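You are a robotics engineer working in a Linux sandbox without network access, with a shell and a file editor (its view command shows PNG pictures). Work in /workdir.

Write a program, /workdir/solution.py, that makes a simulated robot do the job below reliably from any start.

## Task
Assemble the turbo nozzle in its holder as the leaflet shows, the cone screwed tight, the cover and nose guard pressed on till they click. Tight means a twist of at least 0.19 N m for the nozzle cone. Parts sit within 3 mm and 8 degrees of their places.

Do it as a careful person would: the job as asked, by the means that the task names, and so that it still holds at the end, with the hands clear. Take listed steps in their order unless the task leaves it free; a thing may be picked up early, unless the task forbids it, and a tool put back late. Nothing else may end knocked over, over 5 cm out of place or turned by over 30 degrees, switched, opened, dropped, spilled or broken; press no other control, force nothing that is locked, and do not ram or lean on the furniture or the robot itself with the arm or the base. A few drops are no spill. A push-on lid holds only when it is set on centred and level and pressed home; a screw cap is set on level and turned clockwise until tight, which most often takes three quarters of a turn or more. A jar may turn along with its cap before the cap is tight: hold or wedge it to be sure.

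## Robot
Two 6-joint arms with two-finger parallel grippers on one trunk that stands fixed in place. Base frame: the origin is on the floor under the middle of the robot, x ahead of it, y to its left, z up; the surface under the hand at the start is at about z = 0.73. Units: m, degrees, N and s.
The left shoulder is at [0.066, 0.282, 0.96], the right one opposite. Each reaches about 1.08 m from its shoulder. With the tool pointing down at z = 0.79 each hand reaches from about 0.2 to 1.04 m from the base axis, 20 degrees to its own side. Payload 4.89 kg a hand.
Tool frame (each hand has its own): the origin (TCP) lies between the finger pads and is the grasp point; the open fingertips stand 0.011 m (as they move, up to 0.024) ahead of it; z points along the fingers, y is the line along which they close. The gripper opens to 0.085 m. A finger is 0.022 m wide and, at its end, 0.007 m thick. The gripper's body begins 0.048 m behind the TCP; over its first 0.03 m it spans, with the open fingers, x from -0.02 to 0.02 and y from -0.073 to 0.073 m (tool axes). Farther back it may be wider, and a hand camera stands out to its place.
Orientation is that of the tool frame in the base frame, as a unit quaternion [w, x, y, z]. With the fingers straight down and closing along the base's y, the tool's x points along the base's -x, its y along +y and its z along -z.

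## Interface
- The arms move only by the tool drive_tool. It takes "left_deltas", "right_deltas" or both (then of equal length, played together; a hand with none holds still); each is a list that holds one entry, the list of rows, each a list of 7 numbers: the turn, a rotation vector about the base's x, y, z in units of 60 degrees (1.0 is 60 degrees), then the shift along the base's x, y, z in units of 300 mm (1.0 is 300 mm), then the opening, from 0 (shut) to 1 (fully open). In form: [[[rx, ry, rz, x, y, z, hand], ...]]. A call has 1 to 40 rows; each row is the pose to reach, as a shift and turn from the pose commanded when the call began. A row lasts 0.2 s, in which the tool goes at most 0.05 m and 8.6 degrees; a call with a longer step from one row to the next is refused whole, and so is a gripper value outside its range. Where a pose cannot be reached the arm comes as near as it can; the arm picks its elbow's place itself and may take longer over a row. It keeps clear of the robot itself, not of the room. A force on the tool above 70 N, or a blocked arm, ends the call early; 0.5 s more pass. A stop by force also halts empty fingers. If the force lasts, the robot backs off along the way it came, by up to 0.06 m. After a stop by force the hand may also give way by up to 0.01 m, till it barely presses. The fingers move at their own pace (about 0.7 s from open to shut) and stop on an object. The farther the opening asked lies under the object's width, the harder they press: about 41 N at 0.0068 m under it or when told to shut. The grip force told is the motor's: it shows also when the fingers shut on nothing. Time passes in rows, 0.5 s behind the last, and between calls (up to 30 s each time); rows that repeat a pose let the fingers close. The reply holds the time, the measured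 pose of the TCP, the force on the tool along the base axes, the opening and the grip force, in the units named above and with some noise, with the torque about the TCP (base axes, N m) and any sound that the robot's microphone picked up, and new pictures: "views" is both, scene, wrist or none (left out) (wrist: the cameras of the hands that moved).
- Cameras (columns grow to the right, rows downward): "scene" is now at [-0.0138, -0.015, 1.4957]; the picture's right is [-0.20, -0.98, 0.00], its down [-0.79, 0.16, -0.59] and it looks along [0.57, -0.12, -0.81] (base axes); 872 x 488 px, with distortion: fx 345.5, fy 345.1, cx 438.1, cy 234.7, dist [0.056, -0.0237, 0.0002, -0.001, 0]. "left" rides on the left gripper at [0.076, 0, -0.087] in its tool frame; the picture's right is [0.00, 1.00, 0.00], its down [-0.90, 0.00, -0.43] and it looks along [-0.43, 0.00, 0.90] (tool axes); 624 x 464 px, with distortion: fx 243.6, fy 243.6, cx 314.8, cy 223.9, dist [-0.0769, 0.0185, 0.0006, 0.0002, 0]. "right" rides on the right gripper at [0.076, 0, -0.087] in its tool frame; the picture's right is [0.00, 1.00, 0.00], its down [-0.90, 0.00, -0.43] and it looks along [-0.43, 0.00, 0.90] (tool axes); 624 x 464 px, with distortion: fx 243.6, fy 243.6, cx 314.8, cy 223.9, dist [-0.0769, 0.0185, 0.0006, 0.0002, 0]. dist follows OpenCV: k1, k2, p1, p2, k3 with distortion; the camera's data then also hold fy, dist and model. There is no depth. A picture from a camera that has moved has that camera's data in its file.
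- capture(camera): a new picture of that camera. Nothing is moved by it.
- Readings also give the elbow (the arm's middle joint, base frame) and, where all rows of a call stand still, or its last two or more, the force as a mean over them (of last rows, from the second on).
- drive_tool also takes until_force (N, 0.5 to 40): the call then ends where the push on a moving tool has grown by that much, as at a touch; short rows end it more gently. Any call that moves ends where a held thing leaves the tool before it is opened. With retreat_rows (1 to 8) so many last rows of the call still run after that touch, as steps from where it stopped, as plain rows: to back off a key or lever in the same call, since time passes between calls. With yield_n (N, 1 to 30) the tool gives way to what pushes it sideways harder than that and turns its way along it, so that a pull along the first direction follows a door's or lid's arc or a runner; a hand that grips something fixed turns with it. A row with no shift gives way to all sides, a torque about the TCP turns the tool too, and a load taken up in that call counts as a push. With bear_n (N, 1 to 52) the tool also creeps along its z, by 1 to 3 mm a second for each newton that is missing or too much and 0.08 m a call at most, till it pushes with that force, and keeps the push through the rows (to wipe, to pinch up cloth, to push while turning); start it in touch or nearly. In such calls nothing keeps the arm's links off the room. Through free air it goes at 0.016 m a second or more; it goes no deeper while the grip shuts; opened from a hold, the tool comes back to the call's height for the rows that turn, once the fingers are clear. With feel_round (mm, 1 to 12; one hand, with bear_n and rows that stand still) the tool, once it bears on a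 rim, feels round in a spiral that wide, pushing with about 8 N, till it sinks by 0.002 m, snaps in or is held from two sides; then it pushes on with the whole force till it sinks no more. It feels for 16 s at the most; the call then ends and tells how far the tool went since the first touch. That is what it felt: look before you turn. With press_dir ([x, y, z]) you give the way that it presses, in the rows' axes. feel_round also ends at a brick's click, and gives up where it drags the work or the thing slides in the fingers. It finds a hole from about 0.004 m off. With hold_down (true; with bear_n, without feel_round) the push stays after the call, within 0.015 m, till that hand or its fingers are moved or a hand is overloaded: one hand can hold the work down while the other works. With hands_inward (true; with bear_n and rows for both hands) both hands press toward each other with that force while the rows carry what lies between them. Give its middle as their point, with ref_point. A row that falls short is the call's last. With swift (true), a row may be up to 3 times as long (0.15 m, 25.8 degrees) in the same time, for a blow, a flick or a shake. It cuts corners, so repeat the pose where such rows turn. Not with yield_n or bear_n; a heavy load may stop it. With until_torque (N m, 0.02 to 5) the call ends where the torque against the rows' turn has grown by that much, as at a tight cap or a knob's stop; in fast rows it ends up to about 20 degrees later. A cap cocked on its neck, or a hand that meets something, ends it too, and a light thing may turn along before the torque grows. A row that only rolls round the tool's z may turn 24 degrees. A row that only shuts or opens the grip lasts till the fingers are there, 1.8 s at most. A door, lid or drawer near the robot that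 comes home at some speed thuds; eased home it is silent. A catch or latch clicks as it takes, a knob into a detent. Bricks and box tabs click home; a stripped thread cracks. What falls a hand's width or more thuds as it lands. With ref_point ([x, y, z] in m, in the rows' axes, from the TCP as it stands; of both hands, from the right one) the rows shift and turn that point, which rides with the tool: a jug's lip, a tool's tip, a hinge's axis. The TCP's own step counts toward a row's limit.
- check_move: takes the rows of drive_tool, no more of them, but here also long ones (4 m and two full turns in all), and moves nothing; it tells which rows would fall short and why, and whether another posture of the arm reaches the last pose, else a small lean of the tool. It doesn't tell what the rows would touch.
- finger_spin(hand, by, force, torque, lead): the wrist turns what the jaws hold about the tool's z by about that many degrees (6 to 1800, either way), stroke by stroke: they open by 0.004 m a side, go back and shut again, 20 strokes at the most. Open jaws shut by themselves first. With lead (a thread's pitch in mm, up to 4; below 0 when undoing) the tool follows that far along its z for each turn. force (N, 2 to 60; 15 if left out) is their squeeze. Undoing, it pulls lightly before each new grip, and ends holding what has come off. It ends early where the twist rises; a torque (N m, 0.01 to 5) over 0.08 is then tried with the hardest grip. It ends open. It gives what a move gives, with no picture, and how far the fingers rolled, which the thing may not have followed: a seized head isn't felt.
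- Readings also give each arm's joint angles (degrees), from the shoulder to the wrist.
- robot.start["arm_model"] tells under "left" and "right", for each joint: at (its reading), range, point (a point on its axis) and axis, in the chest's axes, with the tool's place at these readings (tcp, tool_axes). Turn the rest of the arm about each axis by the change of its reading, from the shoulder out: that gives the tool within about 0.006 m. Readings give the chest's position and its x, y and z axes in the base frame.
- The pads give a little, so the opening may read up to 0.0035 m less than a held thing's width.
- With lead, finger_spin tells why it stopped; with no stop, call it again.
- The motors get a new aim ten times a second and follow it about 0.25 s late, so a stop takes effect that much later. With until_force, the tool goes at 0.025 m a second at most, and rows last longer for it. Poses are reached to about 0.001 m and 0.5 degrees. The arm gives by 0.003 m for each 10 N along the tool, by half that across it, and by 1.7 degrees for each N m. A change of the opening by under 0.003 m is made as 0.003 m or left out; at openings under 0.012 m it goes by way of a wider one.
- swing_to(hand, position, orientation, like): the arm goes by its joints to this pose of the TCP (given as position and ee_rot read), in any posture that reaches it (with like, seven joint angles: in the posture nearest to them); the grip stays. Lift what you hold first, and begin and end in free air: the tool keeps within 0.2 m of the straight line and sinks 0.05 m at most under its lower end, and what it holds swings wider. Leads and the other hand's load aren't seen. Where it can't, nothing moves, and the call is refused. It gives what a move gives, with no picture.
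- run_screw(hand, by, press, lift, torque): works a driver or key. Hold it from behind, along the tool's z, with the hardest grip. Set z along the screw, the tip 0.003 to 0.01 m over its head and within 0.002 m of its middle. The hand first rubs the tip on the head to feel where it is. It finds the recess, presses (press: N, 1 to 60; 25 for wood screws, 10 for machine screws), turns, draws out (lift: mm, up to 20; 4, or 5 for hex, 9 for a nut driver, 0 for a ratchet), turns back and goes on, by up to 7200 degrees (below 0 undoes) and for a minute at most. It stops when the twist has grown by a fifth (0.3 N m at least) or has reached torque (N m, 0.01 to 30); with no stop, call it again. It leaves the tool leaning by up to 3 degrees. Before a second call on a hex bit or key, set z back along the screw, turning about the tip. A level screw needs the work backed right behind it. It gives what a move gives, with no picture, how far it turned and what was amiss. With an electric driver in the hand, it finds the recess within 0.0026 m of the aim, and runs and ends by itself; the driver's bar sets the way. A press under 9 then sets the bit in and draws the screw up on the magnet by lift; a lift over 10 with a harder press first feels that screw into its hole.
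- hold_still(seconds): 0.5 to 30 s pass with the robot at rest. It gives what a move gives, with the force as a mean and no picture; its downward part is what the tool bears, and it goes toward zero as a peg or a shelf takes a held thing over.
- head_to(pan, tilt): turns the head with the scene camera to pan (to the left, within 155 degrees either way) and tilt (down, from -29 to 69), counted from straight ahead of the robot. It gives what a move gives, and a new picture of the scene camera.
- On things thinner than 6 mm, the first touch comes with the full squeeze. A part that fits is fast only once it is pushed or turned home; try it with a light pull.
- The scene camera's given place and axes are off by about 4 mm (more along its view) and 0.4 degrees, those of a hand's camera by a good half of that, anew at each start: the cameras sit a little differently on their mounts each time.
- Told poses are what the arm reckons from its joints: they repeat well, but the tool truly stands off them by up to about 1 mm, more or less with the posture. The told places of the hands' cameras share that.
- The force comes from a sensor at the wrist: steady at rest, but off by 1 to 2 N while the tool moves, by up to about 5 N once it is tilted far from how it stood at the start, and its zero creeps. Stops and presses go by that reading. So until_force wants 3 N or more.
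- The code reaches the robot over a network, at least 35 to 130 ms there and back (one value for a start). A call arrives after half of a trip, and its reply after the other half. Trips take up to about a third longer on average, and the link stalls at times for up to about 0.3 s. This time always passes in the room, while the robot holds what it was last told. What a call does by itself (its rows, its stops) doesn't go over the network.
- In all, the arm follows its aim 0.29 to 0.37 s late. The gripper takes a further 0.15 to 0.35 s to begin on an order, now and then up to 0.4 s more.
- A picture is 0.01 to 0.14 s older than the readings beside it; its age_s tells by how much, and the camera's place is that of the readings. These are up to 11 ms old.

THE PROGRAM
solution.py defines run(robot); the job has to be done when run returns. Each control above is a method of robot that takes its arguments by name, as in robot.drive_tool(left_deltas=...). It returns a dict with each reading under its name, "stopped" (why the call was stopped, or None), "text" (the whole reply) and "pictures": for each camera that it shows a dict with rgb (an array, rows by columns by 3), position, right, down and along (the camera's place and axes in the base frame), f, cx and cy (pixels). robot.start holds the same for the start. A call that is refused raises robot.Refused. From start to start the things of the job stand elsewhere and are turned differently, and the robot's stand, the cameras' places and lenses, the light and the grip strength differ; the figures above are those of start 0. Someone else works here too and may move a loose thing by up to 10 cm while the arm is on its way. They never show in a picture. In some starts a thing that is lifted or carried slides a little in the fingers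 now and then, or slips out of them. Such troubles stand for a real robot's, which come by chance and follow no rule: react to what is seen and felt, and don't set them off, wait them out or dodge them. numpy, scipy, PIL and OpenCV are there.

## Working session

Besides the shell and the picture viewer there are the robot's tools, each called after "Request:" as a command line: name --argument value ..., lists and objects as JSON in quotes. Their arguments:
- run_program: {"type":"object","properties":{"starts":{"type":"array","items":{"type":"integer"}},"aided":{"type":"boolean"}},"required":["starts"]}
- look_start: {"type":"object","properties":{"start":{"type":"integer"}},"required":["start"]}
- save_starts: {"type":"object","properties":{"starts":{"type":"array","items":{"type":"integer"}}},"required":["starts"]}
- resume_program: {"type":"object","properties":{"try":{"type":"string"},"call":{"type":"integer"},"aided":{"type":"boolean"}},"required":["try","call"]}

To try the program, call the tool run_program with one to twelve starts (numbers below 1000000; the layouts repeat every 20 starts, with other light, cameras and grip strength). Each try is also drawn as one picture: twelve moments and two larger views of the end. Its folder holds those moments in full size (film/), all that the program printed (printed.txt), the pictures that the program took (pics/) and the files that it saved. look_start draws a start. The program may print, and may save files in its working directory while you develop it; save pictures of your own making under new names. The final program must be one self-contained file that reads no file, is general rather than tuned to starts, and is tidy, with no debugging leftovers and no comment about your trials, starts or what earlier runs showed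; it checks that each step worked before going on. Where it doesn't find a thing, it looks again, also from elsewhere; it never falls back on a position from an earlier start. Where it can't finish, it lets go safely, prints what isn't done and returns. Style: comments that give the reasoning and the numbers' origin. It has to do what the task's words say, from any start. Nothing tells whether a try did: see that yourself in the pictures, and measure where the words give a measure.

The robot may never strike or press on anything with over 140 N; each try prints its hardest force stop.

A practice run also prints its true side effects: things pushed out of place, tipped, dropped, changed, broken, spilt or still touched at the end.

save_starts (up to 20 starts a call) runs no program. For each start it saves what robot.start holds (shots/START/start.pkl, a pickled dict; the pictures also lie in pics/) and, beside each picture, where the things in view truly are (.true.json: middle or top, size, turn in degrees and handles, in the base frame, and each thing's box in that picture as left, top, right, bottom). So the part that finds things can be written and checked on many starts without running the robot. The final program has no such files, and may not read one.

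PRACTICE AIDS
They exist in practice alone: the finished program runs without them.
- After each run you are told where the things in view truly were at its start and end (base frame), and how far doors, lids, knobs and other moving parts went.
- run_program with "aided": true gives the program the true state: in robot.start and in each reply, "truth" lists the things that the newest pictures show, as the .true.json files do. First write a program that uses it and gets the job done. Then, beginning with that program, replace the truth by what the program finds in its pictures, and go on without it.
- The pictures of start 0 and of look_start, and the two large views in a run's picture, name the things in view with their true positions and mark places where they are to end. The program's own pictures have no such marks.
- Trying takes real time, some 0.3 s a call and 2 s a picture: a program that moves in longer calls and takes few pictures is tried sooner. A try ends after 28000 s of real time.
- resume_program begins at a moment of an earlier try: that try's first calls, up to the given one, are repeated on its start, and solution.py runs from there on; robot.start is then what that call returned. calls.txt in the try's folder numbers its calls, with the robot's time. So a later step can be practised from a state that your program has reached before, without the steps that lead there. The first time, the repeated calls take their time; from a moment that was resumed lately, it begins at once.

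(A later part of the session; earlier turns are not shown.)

View /workdir/v/sc0.png

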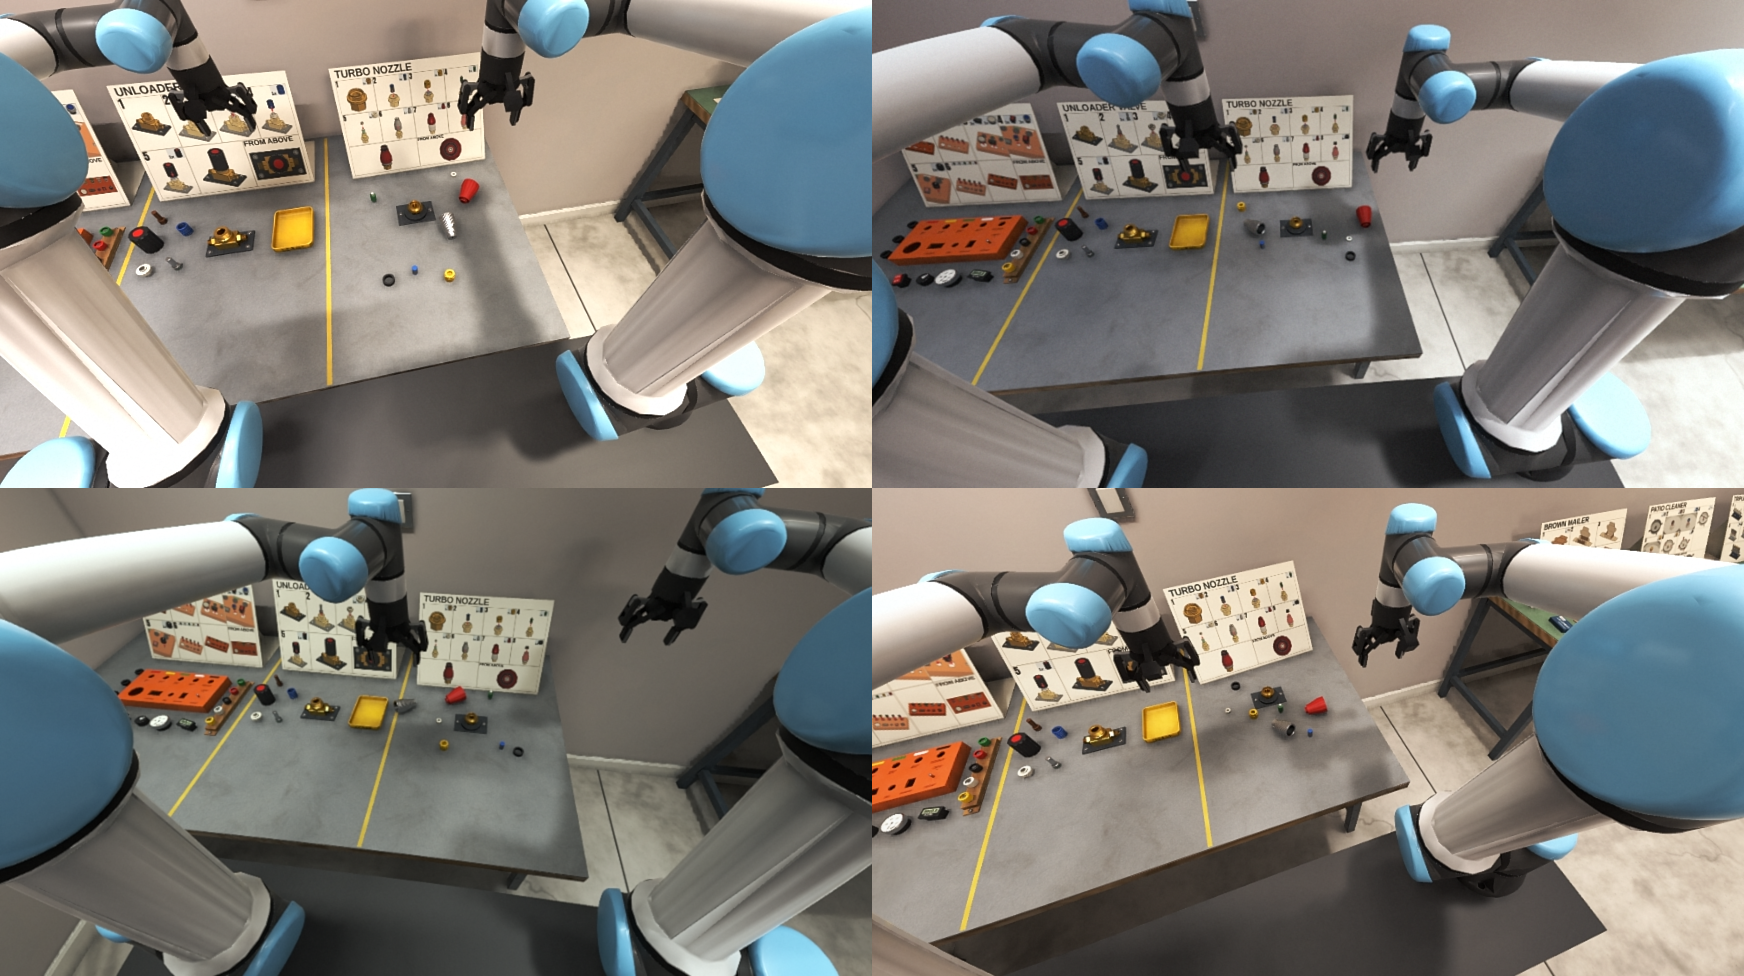

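View /workdir/v/sc8.png

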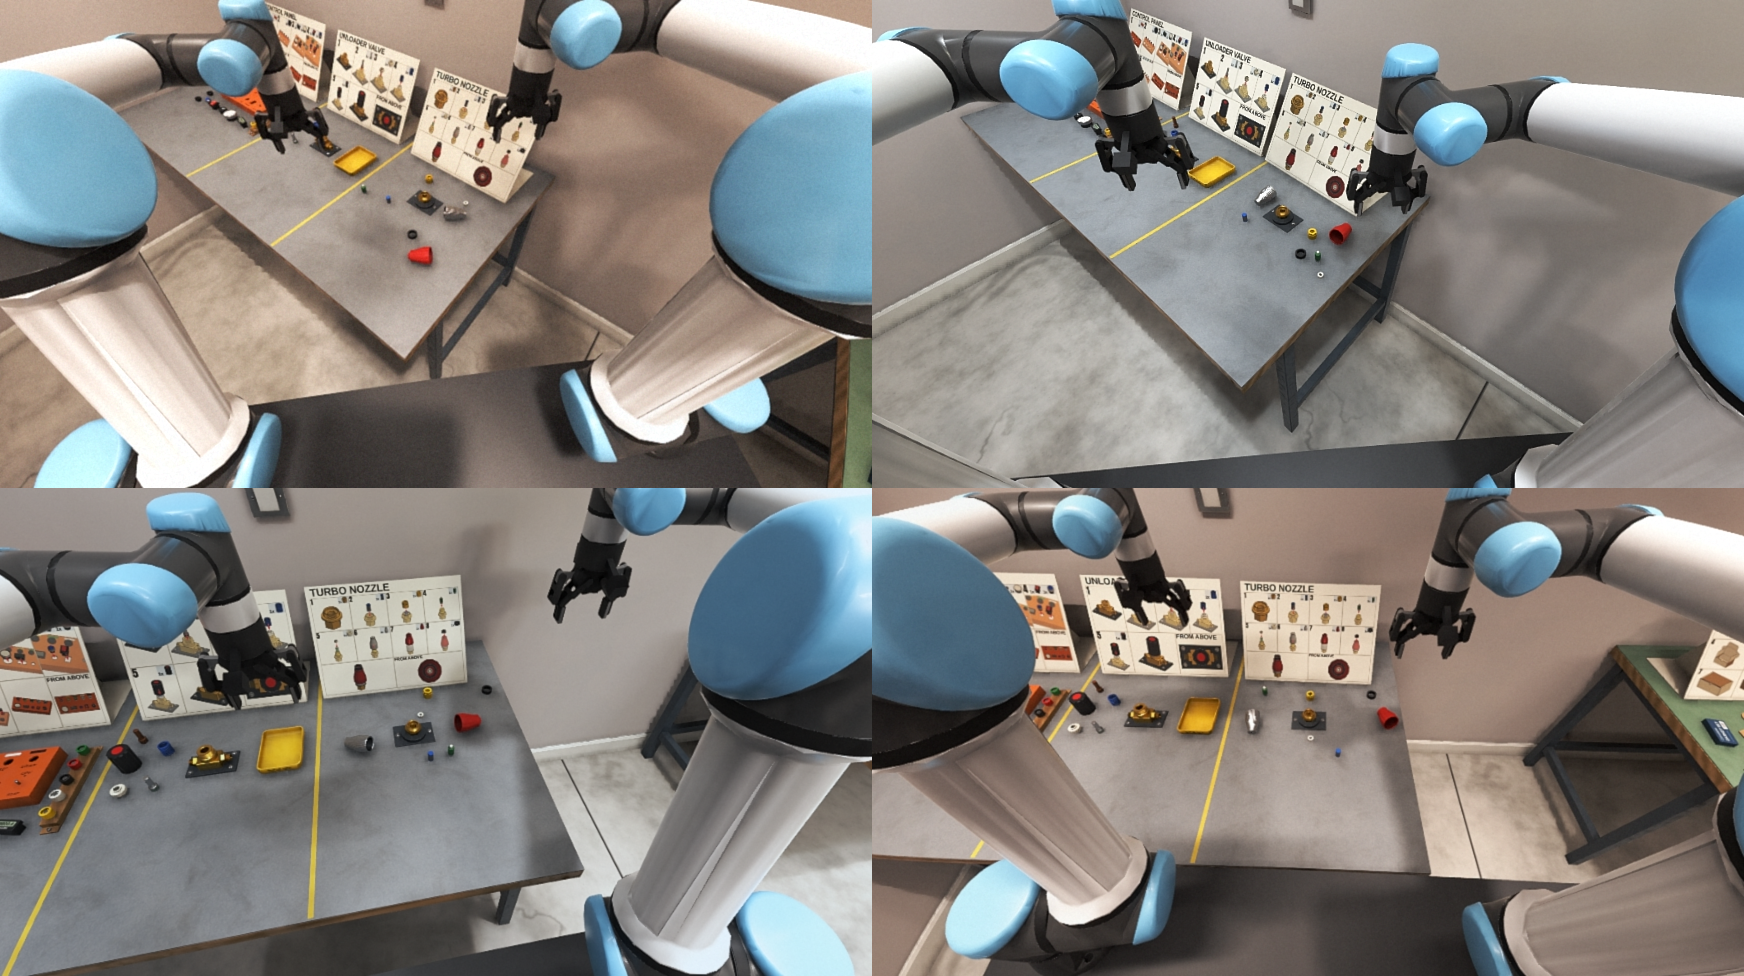

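```bash
cd /workdir && cat > lib0.py <<'EOF'
import numpy as np, cv2, pickle
from scipy.spatial.transform import Rotation as Rot
DOWN=np.array([[-1.,0,0],[0,1,0],[0,0,-1]])
def rz(d): return Rot.from_euler('z',d,degrees=True).as_matrix()
def ry(d): return Rot.from_euler('y',d,degrees=True).as_matrix()
def rx(d): return Rot.from_euler('x',d,degrees=True).as_matrix()
def q2R(q): return Rot.from_quat([q[1],q[2],q[3],q[0]]).as_matrix()
class Arm:
    def __init__(s,robot,name):
        s.r=robot; s.n=name; s.last=robot.start; s.open=1.0
    @property
    def p(s): return np.array(s.last[s.n+'_position'])
    @property
    def R(s): return q2R(s.last[s.n+'_ee_rot'])
    def move(s,p=None,R=None,op=None,step=0.04,deg=8,hold=0,**kw):
        p=s.p if p is None else np.array(p,float); R=s.R if R is None else R
        if op is not None: s.open=op
        d=p-s.p; rv=Rot.from_matrix(R@s.R.T).as_rotvec(degrees=True)
        n=max(1,int(np.ceil(max(np.linalg.norm(d)/step,np.linalg.norm(rv)/deg))))
        rows=[[*(rv*k/n/60),*(d*k/n/0.3),s.open] for k in range(1,n+1)]
        rows+= [rows[-1]]*hold
        rows=[[float(x) for x in r] for r in rows]
        s.last=s.r.drive_tool(**{s.n+'_deltas':[rows]},**kw)
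        return s.last
    def cam_pose(s,c,R): 
        return np.array(c)-R@np.array([0.076,0,-0.087])
EOF
cat > solution.py <<'EOF'
import sys; sys.path.insert(0,'/workdir')
exec(open('/workdir/lib0.py').read()) if False else None
EOF
cat lib0.py > solution.py; cat >> solution.py <<'EOF'
def run(robot):
    a=Arm(robot,'right')
    R=ry(-40)@DOWN
    for c in [(0.62,-0.112,0.98),(0.68,0.0,0.96),(0.68,-0.112,0.96),(0.68,-0.22,0.96),(0.66,-0.22,0.90),(0.66,-0.112,0.90),(0.66,0,0.90)]:
        R=ry(-55)@DOWN
        p=a.cam_pose(c,R)
        print(c,p)
        r=a.move(p,R,views='wrist',hold=1)
        print(r['text'])
    print(r.keys())
EOF
python3 -c "
from lib0 import *
R=ry(-55)@DOWN
print(R, R@np.array([-0.43,0,0.9]), -R@np.array([0.076,0,-0.087]))
"
```

```text
[[-0.57357644  0.          0.81915204]
 [ 0.          1.          0.        ]
 [-0.81915204  0.         -0.57357644]] [ 0.98387471  0.         -0.16398341] [0.11485804 0.         0.01235441]
```

```bash
cd /workdir && cat lib0.py > solution.py; cat >> solution.py <<'EOF'
def run(robot):
    a=Arm(robot,'right')
    for c in [(0.62,-0.112,1.0),(0.72,-0.02,1.03),(0.72,-0.20,1.03),(0.69,-0.20,0.95),(0.69,-0.02,0.95),(0.66,-0.05,0.89),(0.66,-0.2,0.89)]:
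        R=ry(-35)@DOWN
        p=a.cam_pose(c,R)
        print(c,p)
        r=a.move(p,R,views='wrist',hold=1)
    print(r['text'])
    print(r.keys())
EOF
```

```text
(no output)
```

Request:
run_program --starts '[0]'

```text
start 0: the program ran to its end; ended at 13 s after 7 calls; force stops 0; side effects: none; picture: runs/002_start0/film.png
truly, at the start (base frame, m): gauze filter middle [0.414, -0.038, 0.742], turned -161.0 degrees; swirl insert middle [0.383, -0.12, 0.741], turned 163.0 degrees; rotor middle [0.672, 0.041, 0.748], turned -49.0 degrees; ceramic seat middle [0.731, -0.209, 0.734], turned 115.0 degrees; nozzle cone middle [0.526, -0.151, 0.749], turned -177.0 degrees; nozzle cover middle [0.634, -0.228, 0.752], turned 144.0 degrees; nose guard middle [0.403, 0.029, 0.736], turned -118.0 degrees; leaflet middle [0.879, 0.42, 0.863], turned -90.0 degrees; yellow tray middle [0.605, 0.26, 0.741], turned -90.0 degrees; nozzle inlet body middle [0.605, -0.07, 0.751], turned -90.0 degrees; light switch rocker middle [0.984, 0.2, 1.193], turned to 7.0 degrees (shut -7.0, open 7.0); new piston middle [0.545, 0.535, 0.752], turned -90.0 degrees; rusty piston middle [0.705, 0.605, 0.752], turned -90.0 degrees; leaflet middle [0.873, -0.112, 0.863], turned -89.0 degrees
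truly, at the end (base frame, m): gauze filter middle [0.414, -0.038, 0.742], turned -161.0 degrees; swirl insert middle [0.383, -0.12, 0.741], turned 163.0 degrees; rotor middle [0.672, 0.041, 0.748], turned -49.0 degrees; ceramic seat middle [0.731, -0.209, 0.734], turned 115.0 degrees; nozzle cone middle [0.526, -0.151, 0.749], turned -177.0 degrees; nozzle cover middle [0.634, -0.228, 0.752], turned 144.0 degrees; nose guard middle [0.403, 0.029, 0.736], turned -118.0 degrees; leaflet middle [0.873, -0.112, 0.863], turned -89.0 degrees; nozzle inlet body middle [0.605, -0.07, 0.751], turned -90.0 degrees; leaflet middle [0.879, 0.42, 0.863], turned -90.0 degrees; yellow tray middle [0.605, 0.26, 0.741], turned -90.0 degrees; light switch rocker middle [0.984, 0.2, 1.193], turned to 7.0 degrees (shut -7.0, open 7.0); new piston middle [0.545, 0.535, 0.752], turned -90.0 degrees; rusty piston middle [0.705, 0.605, 0.752], turned -90.0 degrees
truly, parts that move: light switch rocker turns from -7 (shut) to 7 (open) degrees: 7 at the start, 7 to 7 on the way, 7 at the end
(0.62, -0.112, 1.0) [ 0.73215671 -0.112       0.97232558]
(0.72, -0.02, 1.03) [ 0.83215671 -0.02        1.00232558]
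(0.72, -0.2, 1.03) [ 0.83215671 -0.2         1.00232558]
(0.69, -0.2, 0.95) [ 0.80215671 -0.2         0.92232558]
(0.69, -0.02, 0.95) [ 0.80215671 -0.02        0.92232558]
(0.66, -0.05, 0.89) [ 0.77215671 -0.05        0.86232558]
(0.66, -0.2, 0.89) [ 0.77215671 -0.2         0.86232558]
time_s: 13.0
left_position: [0.7039, 0.3151, 1.0014]
left_ee_rot: [0.0, 0.0, 1.0, -0.001]
left_force: [-0.1, 0.2, -0.4]
left_torque: [-0.04, -0.01, -0.01]
left_opening: 0.0851
left_grasp_force: 0.1
left_joint angles: [-2.6, 22.4, 0.0, 83.9, 106.3, 89.9, -2.6]
left_elbow: [0.2219, 0.4201, 1.353]
right_position: [0.7716, -0.1998, 0.8622]
right_ee_rot: [0.301, -0.001, 0.953, -0.002]
right_force: [-0.6, 1.7, 0.2]
right_torque: [-0.2, -0.07, -0.15]
right_opening: 0.0851
right_grasp_force: 0.1
right_joint angles: [8.5, 37.4, 0.0, 101.3, 173.5, 95.0, 6.8]
right_elbow: [0.314, -0.3751, 1.2983]
right joints allow a turn about the tool's z of: [160.0, -180.0]
chest position: [-0.0, -0.0001, 0.9599]
chest axes: [[1.0, -0.0001, 0.0], [0.0001, 1.0, 0.0], [0.0, 0.0, 1.0]]
head pan, tilt: [-11.7, 54.1]
dict_keys(['stopped', 'text', 'time_s', 'left_position', 'left_ee_rot', 'left_force', 'left_torque', 'left_opening', 'left_grasp_force', 'left_joint angles', 'left_elbow', 'right_position', 'right_ee_rot', 'right_force', 'right_torque', 'right_opening', 'right_grasp_force', 'right_joint angles', 'right_elbow', "right joints allow a turn about the tool's z of", 'chest position', 'chest axes', 'head pan, tilt', 'pictures'])
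```

```bash
cd /workdir && ls runs/002_start0 runs/002_start0/pics; cat runs/002_start0/calls.txt | cut -c1-200; python3 -c "
import cv2,numpy as np,glob
f=sorted(glob.glob('runs/002_start0/pics/*right.png'));print(f)
ims=[cv2.resize(cv2.imread(x)[::-1,::-1],None,fx=1.5,fy=1.5,interpolation=cv2.INTER_CUBIC) for x in f]
ims=ims[-6:]
cv2.imwrite('v/a.png',np.vstack([np.hstack(ims[:2]),np.hstack(ims[2:4])]))
cv2.imwrite('v/b.png',np.hstack(ims[4:6]))
"
```

```text
runs/002_start0:
calls.txt
film
film.png
pics
printed.txt
solution.py

runs/002_start0/pics:
000_left.json
000_left.png
000_right.json
000_right.png
000_scene.json
000_scene.png
001_right.json
001_right.png
002_right.json
002_right.png
003_right.json
003_right.png
005_right.json
005_right.png
006_right.json
006_right.png
007_right.json
007_right.png
009_right.json
009_right.png
1 2.2 s drive_tool
2 4.0 s drive_tool
3 6.1 s drive_tool
4 7.7 s drive_tool
5 9.7 s drive_tool
6 11.1 s drive_tool
7 13.0 s drive_tool
['runs/002_start0/pics/000_right.png', 'runs/002_start0/pics/001_right.png', 'runs/002_start0/pics/002_right.png', 'runs/002_start0/pics/003_right.png', 'runs/002_start0/pics/005_right.png', 'runs/002_start0/pics/006_right.png', 'runs/002_start0/pics/007_right.png', 'runs/002_start0/pics/009_right.png']
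```

View /workdir/v/a.png

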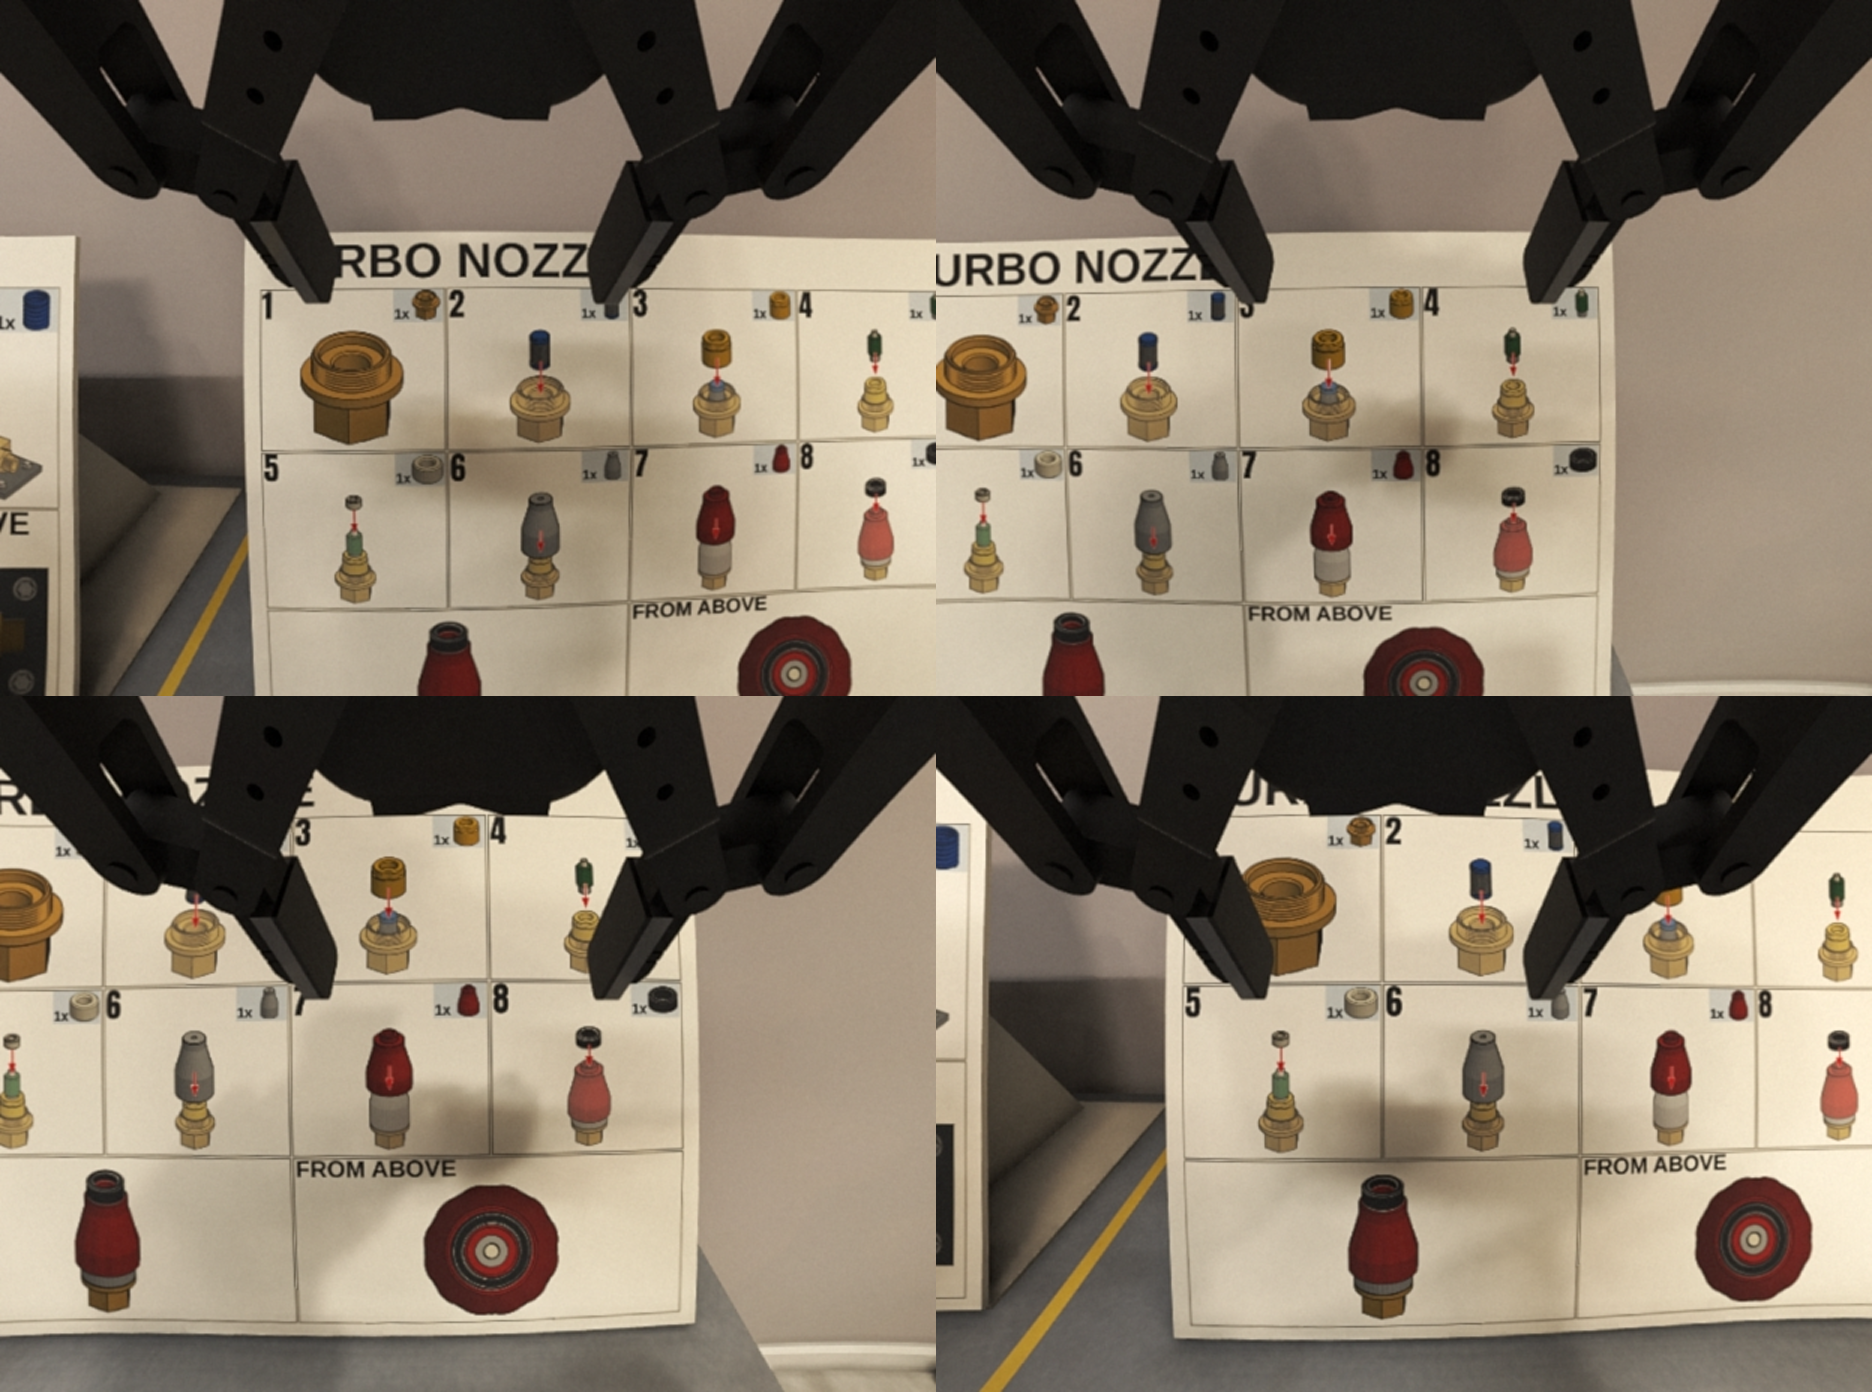

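```bash
cd /workdir && cat lib0.py > solution.py; cat >> solution.py <<'EOF'
def run(robot):
    a=Arm(robot,'right')
    T={t['name']:t for t in robot.start['truth']} if isinstance(robot.start['truth'],list) else None
    print(robot.start['truth'])
    pics={}
    for n in ['nozzle inlet body','gauze filter','swirl insert','nose guard','rotor','ceramic seat','nozzle cover','nozzle cone']:
        c=np.array(T[n]['centre']); top=T[n]['foot_top_z'][1]
        yaw={'ceramic seat':0}.get(n,0)
        # from straight above the camera
        R=rz(yaw)@DOWN
        p=np.array([c[0],c[1],0.80])-R@np.array([0.06,0,0])
        if n=='ceramic seat': p[0]=0.74
        a.move([*p[:2],0.86],R)
        r=a.move(p,R,views='wrist',hold=1); pics[n+'_top']=r['pictures']['right']
        R=ry(-35)@DOWN
        if n in('ceramic seat',): R=rz(-60)@R
        p=c+np.array([0,0,0.045])+R@np.array([0.0,0,0.0]); p[2]=0.80
        r=a.move(p,R,views='wrist',hold=1); pics[n+'_side']=r['pictures']['right']
        a.move([*p[:2],0.86],DOWN)
    pickle.dump((pics,T),open('close0.pkl','wb'))
EOF
```

```text
(no output)
```

Request:
run_program --starts '[0]' --aided true

```text
start 0: the program ran to its end; ended at 58 s after 32 calls; force stops 0; side effects: none; picture: runs/003_start0/film.png
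truly, at the start (base frame, m): gauze filter middle [0.414, -0.038, 0.742], turned -161.0 degrees; swirl insert middle [0.383, -0.12, 0.741], turned 163.0 degrees; rotor middle [0.672, 0.041, 0.748], turned -49.0 degrees; ceramic seat middle [0.731, -0.209, 0.734], turned 115.0 degrees; nozzle cone middle [0.526, -0.151, 0.749], turned -177.0 degrees; nozzle cover middle [0.634, -0.228, 0.752], turned 144.0 degrees; nose guard middle [0.403, 0.029, 0.736], turned -118.0 degrees; leaflet middle [0.879, 0.42, 0.863], turned -90.0 degrees; yellow tray middle [0.605, 0.26, 0.741], turned -90.0 degrees; nozzle inlet body middle [0.605, -0.07, 0.751], turned -90.0 degrees; light switch rocker middle [0.984, 0.2, 1.193], turned to 7.0 degrees (shut -7.0, open 7.0); new piston middle [0.545, 0.535, 0.752], turned -90.0 degrees; rusty piston middle [0.705, 0.605, 0.752], turned -90.0 degrees; leaflet middle [0.873, -0.112, 0.863], turned -89.0 degrees
truly, at the end (base frame, m): gauze filter middle [0.414, -0.038, 0.742], turned -161.0 degrees; swirl insert middle [0.383, -0.12, 0.741], turned 163.0 degrees; rotor middle [0.672, 0.041, 0.748], turned -49.0 degrees; ceramic seat middle [0.731, -0.209, 0.734], turned 115.0 degrees; nozzle cone middle [0.526, -0.151, 0.749], turned -177.0 degrees; nozzle cover middle [0.634, -0.228, 0.752], turned 144.0 degrees; nose guard middle [0.403, 0.029, 0.736], turned -118.0 degrees; nozzle inlet body middle [0.605, -0.07, 0.751], turned -90.0 degrees; leaflet middle [0.879, 0.42, 0.863], turned -90.0 degrees; yellow tray middle [0.605, 0.26, 0.741], turned -90.0 degrees; leaflet middle [0.873, -0.112, 0.863], turned -89.0 degrees; light switch rocker middle [0.984, 0.2, 1.193], turned to 7.0 degrees (shut -7.0, open 7.0); new piston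 middle [0.545, 0.535, 0.752], turned -90.0 degrees; rusty piston middle [0.705, 0.605, 0.752], turned -90.0 degrees
truly, parts that move: light switch rocker turns from -7 (shut) to 7 (open) degrees: 7 at the start, 7 to 7 on the way, 7 at the end
[{'name': 'gauze filter', 'centre': [0.414, -0.038, 0.742], 'size': [0.014, 0.014, 0.025], 'yaw': -161.0, 'tilt': 0, 'foot_top_z': [0.73, 0.755]}, {'name': 'swirl insert', 'centre': [0.383, -0.12, 0.741], 'size': [0.026, 0.026, 0.023], 'yaw': 163.0, 'tilt': 0, 'foot_top_z': [0.73, 0.753]}, {'name': 'rotor', 'centre': [0.672, 0.041, 0.748], 'size': [0.016, 0.016, 0.037], 'yaw': -49.0, 'tilt': 0, 'foot_top_z': [0.73, 0.767]}, {'name': 'ceramic seat', 'centre': [0.731, -0.209, 0.734], 'size': [0.016, 0.016, 0.009], 'yaw': 115.0, 'tilt': 0, 'foot_top_z': [0.73, 0.739]}, {'name': 'nozzle cone', 'centre': [0.526, -0.151, 0.749], 'size': [0.042, 0.042, 0.067], 'yaw': -177.0, 'tilt': 102, 'foot_top_z': [0.722, 0.777]}, {'name': 'nozzle cover', 'centre': [0.634, -0.228, 0.752], 'size': [0.05, 0.05, 0.065], 'yaw': 144.0, 'tilt': 102, 'foot_top_z': [0.721, 0.783]}, {'name': 'nose guard', 'centre': [0.403, 0.029, 0.736], 'size': [0.03, 0.03, 0.013], 'yaw': -118.0, 'tilt': 0, 'foot_top_z': [0.73, 0.743]}, {'name': 'leaflet', 'centre': [0.879, 0.42, 0.863], 'size': [0.42, 0.193, 0.265], 'yaw': -90.0, 'tilt': 0, 'foot_top_z': [0.73, 0.995]}, {'name': 'yellow tray', 'centre': [0.605, 0.26, 0.741], 'size': [0.1, 0.13, 0.022], 'yaw': -90.0, 'tilt': 0, 'foot_top_z': [0.73, 0.752]}, {'name': 'nozzle inlet body', 'centre': [0.605, -0.07, 0.751], 'size': [0.042, 0.042, 0.035], 'yaw': -90.0, 'tilt': 0, 'foot_top_z': [0.734, 0.769]}, {'name': 'light switch rocker', 'centre': [0.984, 0.2, 1.193], 'handles': [[0.984, 0.2, 1.173]], 'moves': 'turns', 'axis':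 [0.0, -1.0, 0.0], 'pivot': [0.985, 0.2, 1.193], 'now': 7.0, 'shut_open': [-7.0, 7.0]}, {'name': 'new piston', 'centre': [0.545, 0.535, 0.752], 'size': [0.018, 0.018, 0.044], 'yaw': -90.0, 'tilt': 0, 'foot_top_z': [0.73, 0.774]}, {'name': 'rusty piston', 'centre': [0.705, 0.605, 0.752], 'size': [0.018, 0.018, 0.044], 'yaw': -90.0, 'tilt': 0, 'foot_top_z': [0.73, 0.774]}, {'name': 'leaflet', 'centre': [0.873, -0.112, 0.863], 'size': [0.42, 0.193, 0.265], 'yaw': -89.0, 'tilt': 0, 'foot_top_z': [0.73, 0.995]}]
```

```bash
cd /workdir && ls runs/003_start0; cat > vis.py <<'EOF'
import numpy as np, cv2, pickle, json
def proj(pic,P):
    P=np.atleast_2d(P)-np.asarray(pic['position'])
    x=P@np.asarray(pic['right']);y=P@np.asarray(pic['down']);z=P@np.asarray(pic['along'])
    x=x/z;y=y/z
    k1,k2,p1,p2,k3=pic['dist'];r2=x*x+y*y;g=1+k1*r2+k2*r2*r2
    xd=x*g+2*p1*x*y+p2*(r2+2*x*x);yd=y*g+p1*(r2+2*y*y)+2*p2*x*y
    return np.c_[pic['f']*xd+pic['cx'],pic['fy']*yd+pic['cy']]
def virt(pic,c,half=0.03,n=400,up=(0,0,1)):
    """perspective view centred on c, world-up upright; returns BGR with mm ticks (at c's depth)"""
    c=np.asarray(c,float); d=c-pic['position']; d/=np.linalg.norm(d)
    u=np.array(up,float); 
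    if abs(u@d)>0.995: u=np.array([1.,0,0])
    r=np.cross(d,u); r/=np.linalg.norm(r); u=np.cross(r,d)
    g=(np.arange(n)+.5)/n*2*half-half
    X,Y=np.meshgrid(g,g)
    P=c+X.reshape(-1,1)*r-Y.reshape(-1,1)*u
    uv=proj(pic,P).astype(np.float32).reshape(n,n,2)
    im=cv2.remap(pic['rgb'][:,:,::-1].copy(),uv[...,0],uv[...,1],cv2.INTER_CUBIC)
    for m in range(-int(half*1000)//5*5,int(half*1000)+1,5):
        q=int(round((m/1000+half)/2/half*n)); L=10 if m%10==0 else 5
        cv2.line(im,(q,0),(q,L),(0,255,0),1); cv2.line(im,(0,q),(L,q),(0,255,0),1)
    return im
def load(path):
    d=json.load(open(path+'.json')); d={k:(np.array(v) if isinstance(v,list) else v) for k,v in d.items()}
    d['rgb']=cv2.imread(path+'.png')[:,:,::-1].copy(); return d
def grid(ims,cols):
    ims=list(ims)
    while len(ims)%cols: ims.append(np.zeros_like(ims[0]))
    return np.vstack([np.hstack(ims[i:i+cols]) for i in range(0,len(ims),cols)])
def gam(im,g=0.7): return (255*(im/255.)**g).astype(np.uint8)
EOF
python3 -c "
from vis import *
pics,T=pickle.load(open('runs/003_start0/close0.pkl','rb'))
ims=[]
for k,p in pics.items():
    n=k.rsplit('_',1)[0]
    h={'nozzle cover':0.045,'nozzle cone':0.045,'nozzle inlet body':0.045}.get(n,0.022)
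    ims.append(gam(virt(p,T[n]['centre'],h,440)))
cv2.imwrite('v/a.png',grid(ims,4))
"
```

```text
calls.txt
close0.pkl
film
film.png
pics
printed.txt
solution.py
```

View /workdir/v/a.png

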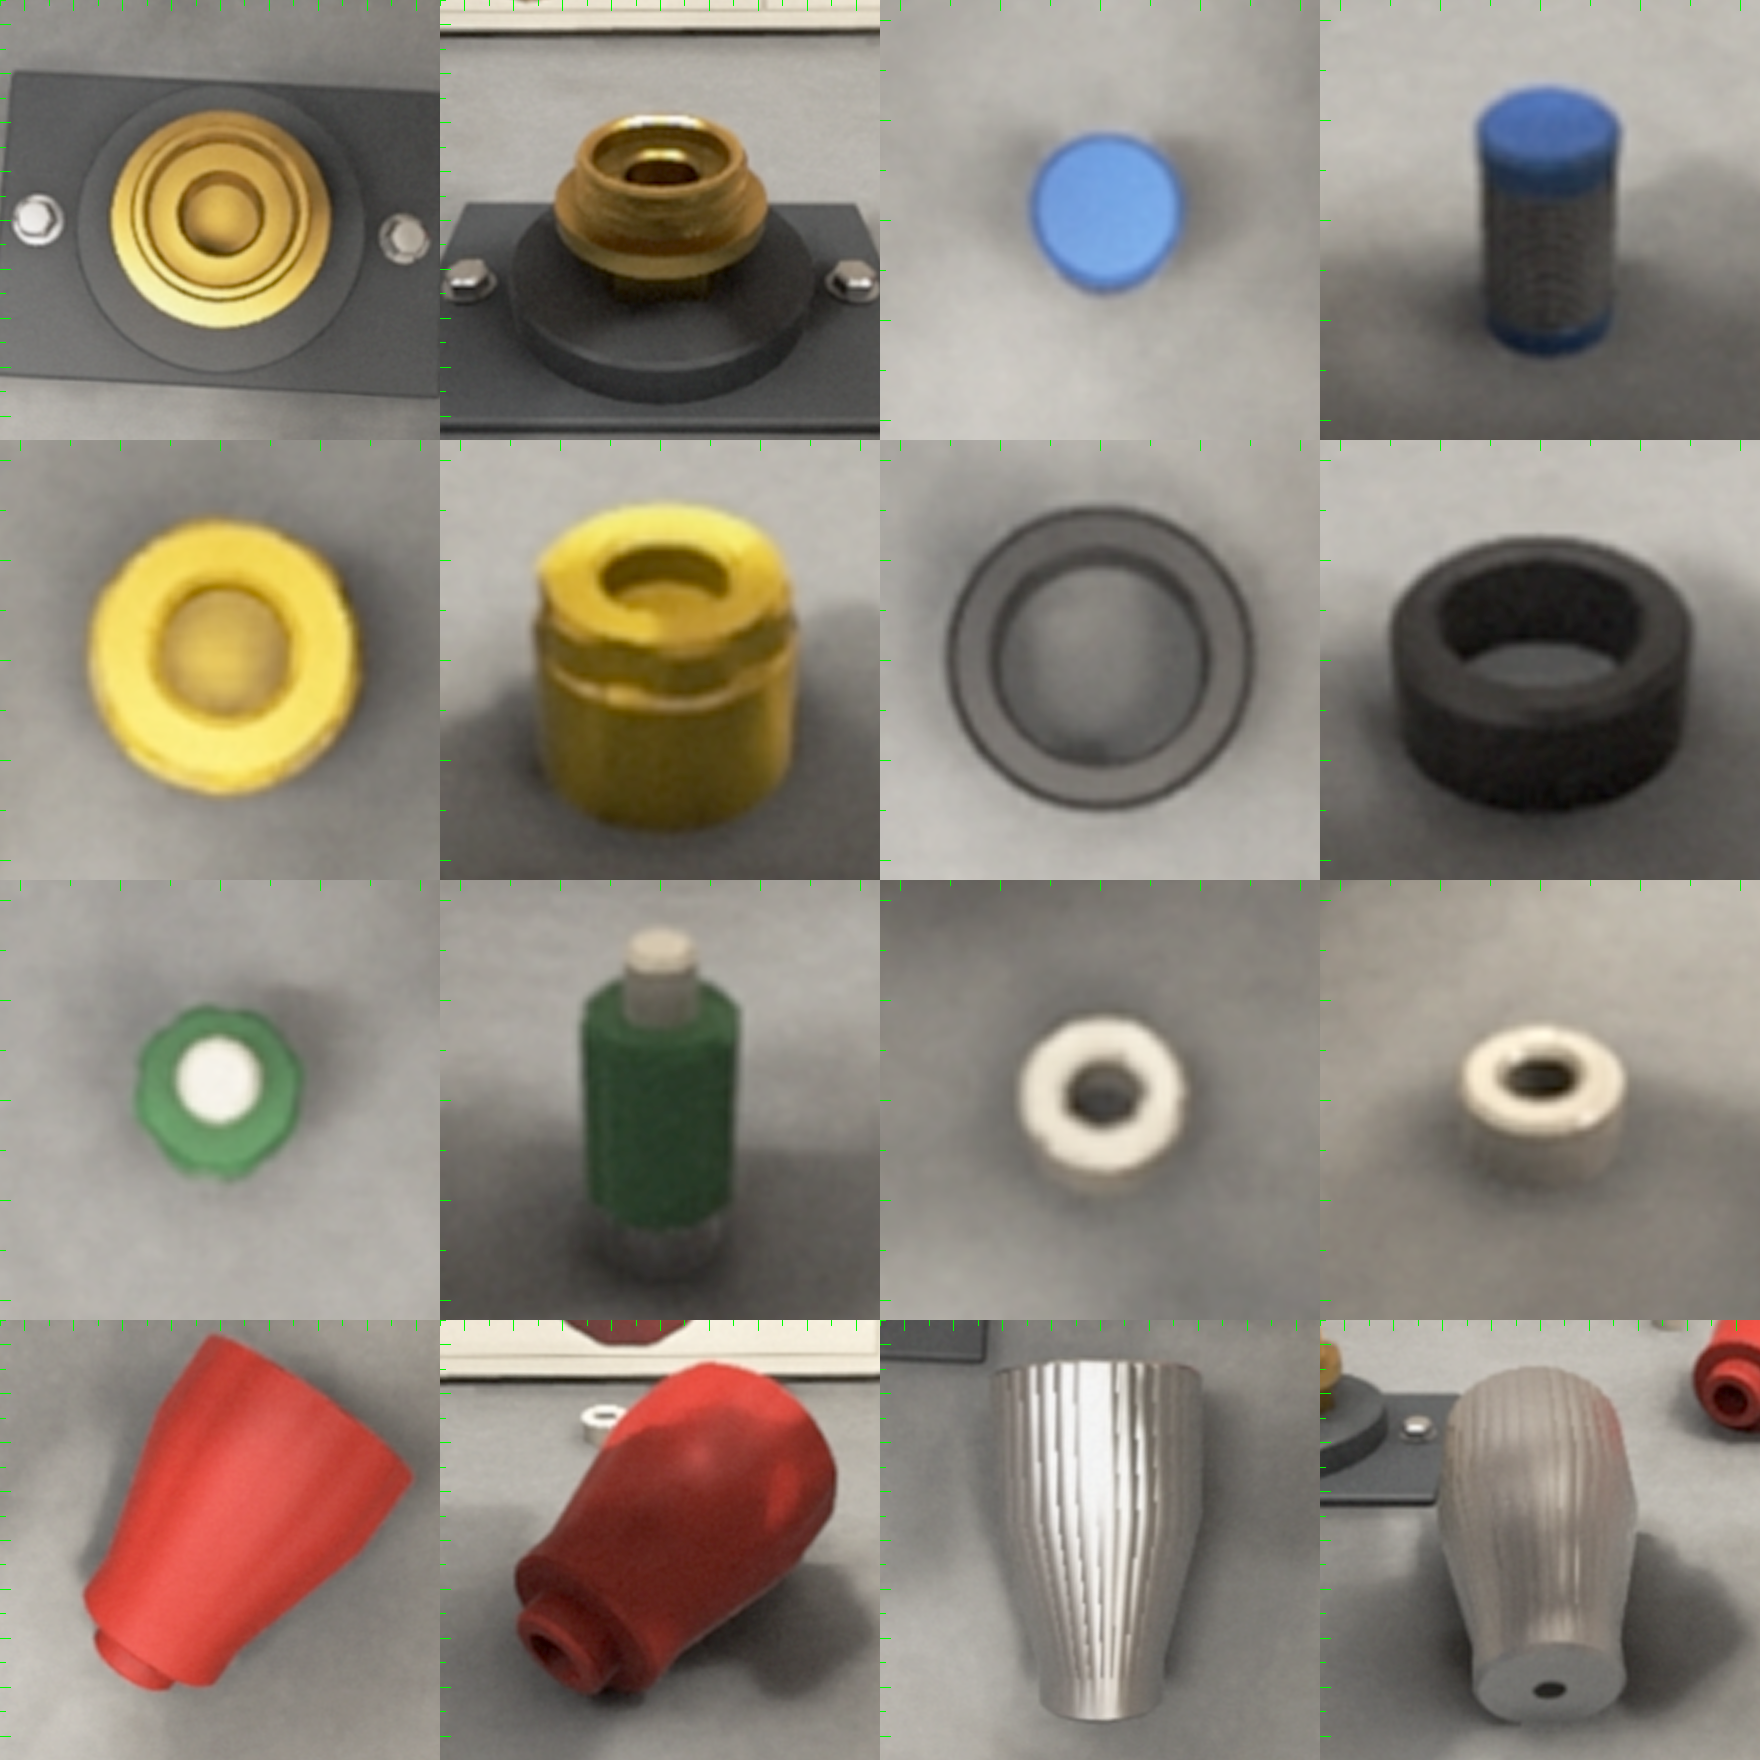

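```bash
cd /workdir && python3 -c "
from vis import *
from lib0 import *
np.set_printoptions(precision=2,suppress=True,linewidth=200)
ims=[]
for s in range(20):
    d=pickle.load(open(f'shots/{s}/start.pkl','rb'))
    for h in ['left','right']:
        p=d['pictures'][h]; R=q2R(d[h+'_ee_rot']); t=np.array(d[h+'_position'])
        C=np.c_[p['right'],p['down'],p['along']]
        if s<8: print(s,h,R.T@(p['position']-t)*1000,Rot.from_matrix(R.T@C).as_euler('xyz',degrees=True),p['f'],p['fy'],p['cx'],p['cy'],p['dist'],p['rgb'].shape)
        if s<6:
            q=dict(p); 
            pt=t+R@np.array([0,0.0425,0.011])
            ims.append(gam(virt(p,pt,0.02,240,up=R[:,0])))
    if s<8: print(d['pictures']['scene']['f'],d['pictures']['scene']['rgb'].shape)
cv2.imwrite('v/a.png',grid(ims,6))
"
```

```text
0 left [ 75.5    0.92 -87.9 ] [-25.44   0.04  89.96] 243.6 243.6 314.8 223.9 [-0.08  0.02  0.    0.    0.  ] (464, 624, 3)
0 right [ 74.87  -0.28 -86.65] [-25.48  -0.01  89.98] 243.6 243.6 314.8 223.9 [-0.08  0.02  0.    0.    0.  ] (464, 624, 3)
345.5 (488, 872, 3)
1 left [ 75.5   1.1 -87.9] [-25.52  -0.12  89.94] 243.6 243.6 314.8 223.9 [-0.08  0.02  0.    0.    0.  ] (464, 624, 3)
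1 right [ 74.9  -0.1 -86.9] [-25.52  -0.06  89.94] 243.6 243.6 314.8 223.9 [-0.08  0.02  0.    0.    0.  ] (464, 624, 3)
314.1 (488, 872, 3)
2 left [ 75.     0.83 -87.9 ] [-25.49   0.06  90.01] 243.6 243.6 314.8 223.9 [-0.08  0.02  0.    0.    0.  ] (464, 624, 3)
2 right [ 75.2   -0.72 -86.9 ] [-25.53   0.12  90.09] 243.6 243.6 314.8 223.9 [-0.08  0.02  0.    0.    0.  ] (464, 624, 3)
317.1 (488, 872, 3)
3 left [ 75.5    1.05 -87.8 ] [-25.54  -0.03  89.95] 243.6 243.6 314.8 223.9 [-0.08  0.02  0.    0.    0.  ] (464, 624, 3)
3 right [ 75.27  -0.43 -86.75] [-25.54  -0.11  89.97] 243.6 243.6 314.8 223.9 [-0.08  0.02  0.    0.    0.  ] (464, 624, 3)
318.3 (488, 872, 3)
4 left [ 74.9   0.6 -88.3] [-25.4   -0.07  90.02] 243.6 243.6 314.8 223.9 [-0.08  0.02  0.    0.    0.  ] (464, 624, 3)
4 right [ 75.3  -0.9 -86.7] [-25.38  -0.05  90.07] 243.6 243.6 314.8 223.9 [-0.08  0.02  0.    0.    0.  ] (464, 624, 3)
323.9 (488, 872, 3)
5 left [ 75.8   1.1 -88. ] [-25.56  -0.04  89.99] 243.6 243.6 314.8 223.9 [-0.08  0.02  0.    0.    0.  ] (464, 624, 3)
5 right [ 74.8  -0.3 -86.7] [-25.56  -0.05  89.98] 243.6 243.6 314.8 223.9 [-0.08  0.02  0.    0.    0.  ] (464, 624, 3)
399.5 (488, 872, 3)
6 left [ 76.7   0.7 -87.7] [-25.48   0.03  89.95] 243.6 243.6 314.8 223.9 [-0.08  0.02  0.    0.    0.  ] (464, 624, 3)
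6 right [ 74.9   0.5 -87. ] [-25.51   0.07  89.95] 243.6 243.6 314.8 223.9 [-0.08  0.02  0.    0.    0.  ] (464, 624, 3)
387.9 (488, 872, 3)
7 left [ 75.3   0.  -87.8] [-25.52   0.03  89.96] 243.6 243.6 314.8 223.9 [-0.08  0.02  0.    0.    0.  ] (464, 624, 3)
7 right [ 75.7  -0.6 -86.6] [-25.46   0.02  89.92] 243.6 243.6 314.8 223.9 [-0.08  0.02  0.    0.    0.  ] (464, 624, 3)
332.7 (488, 872, 3)
```

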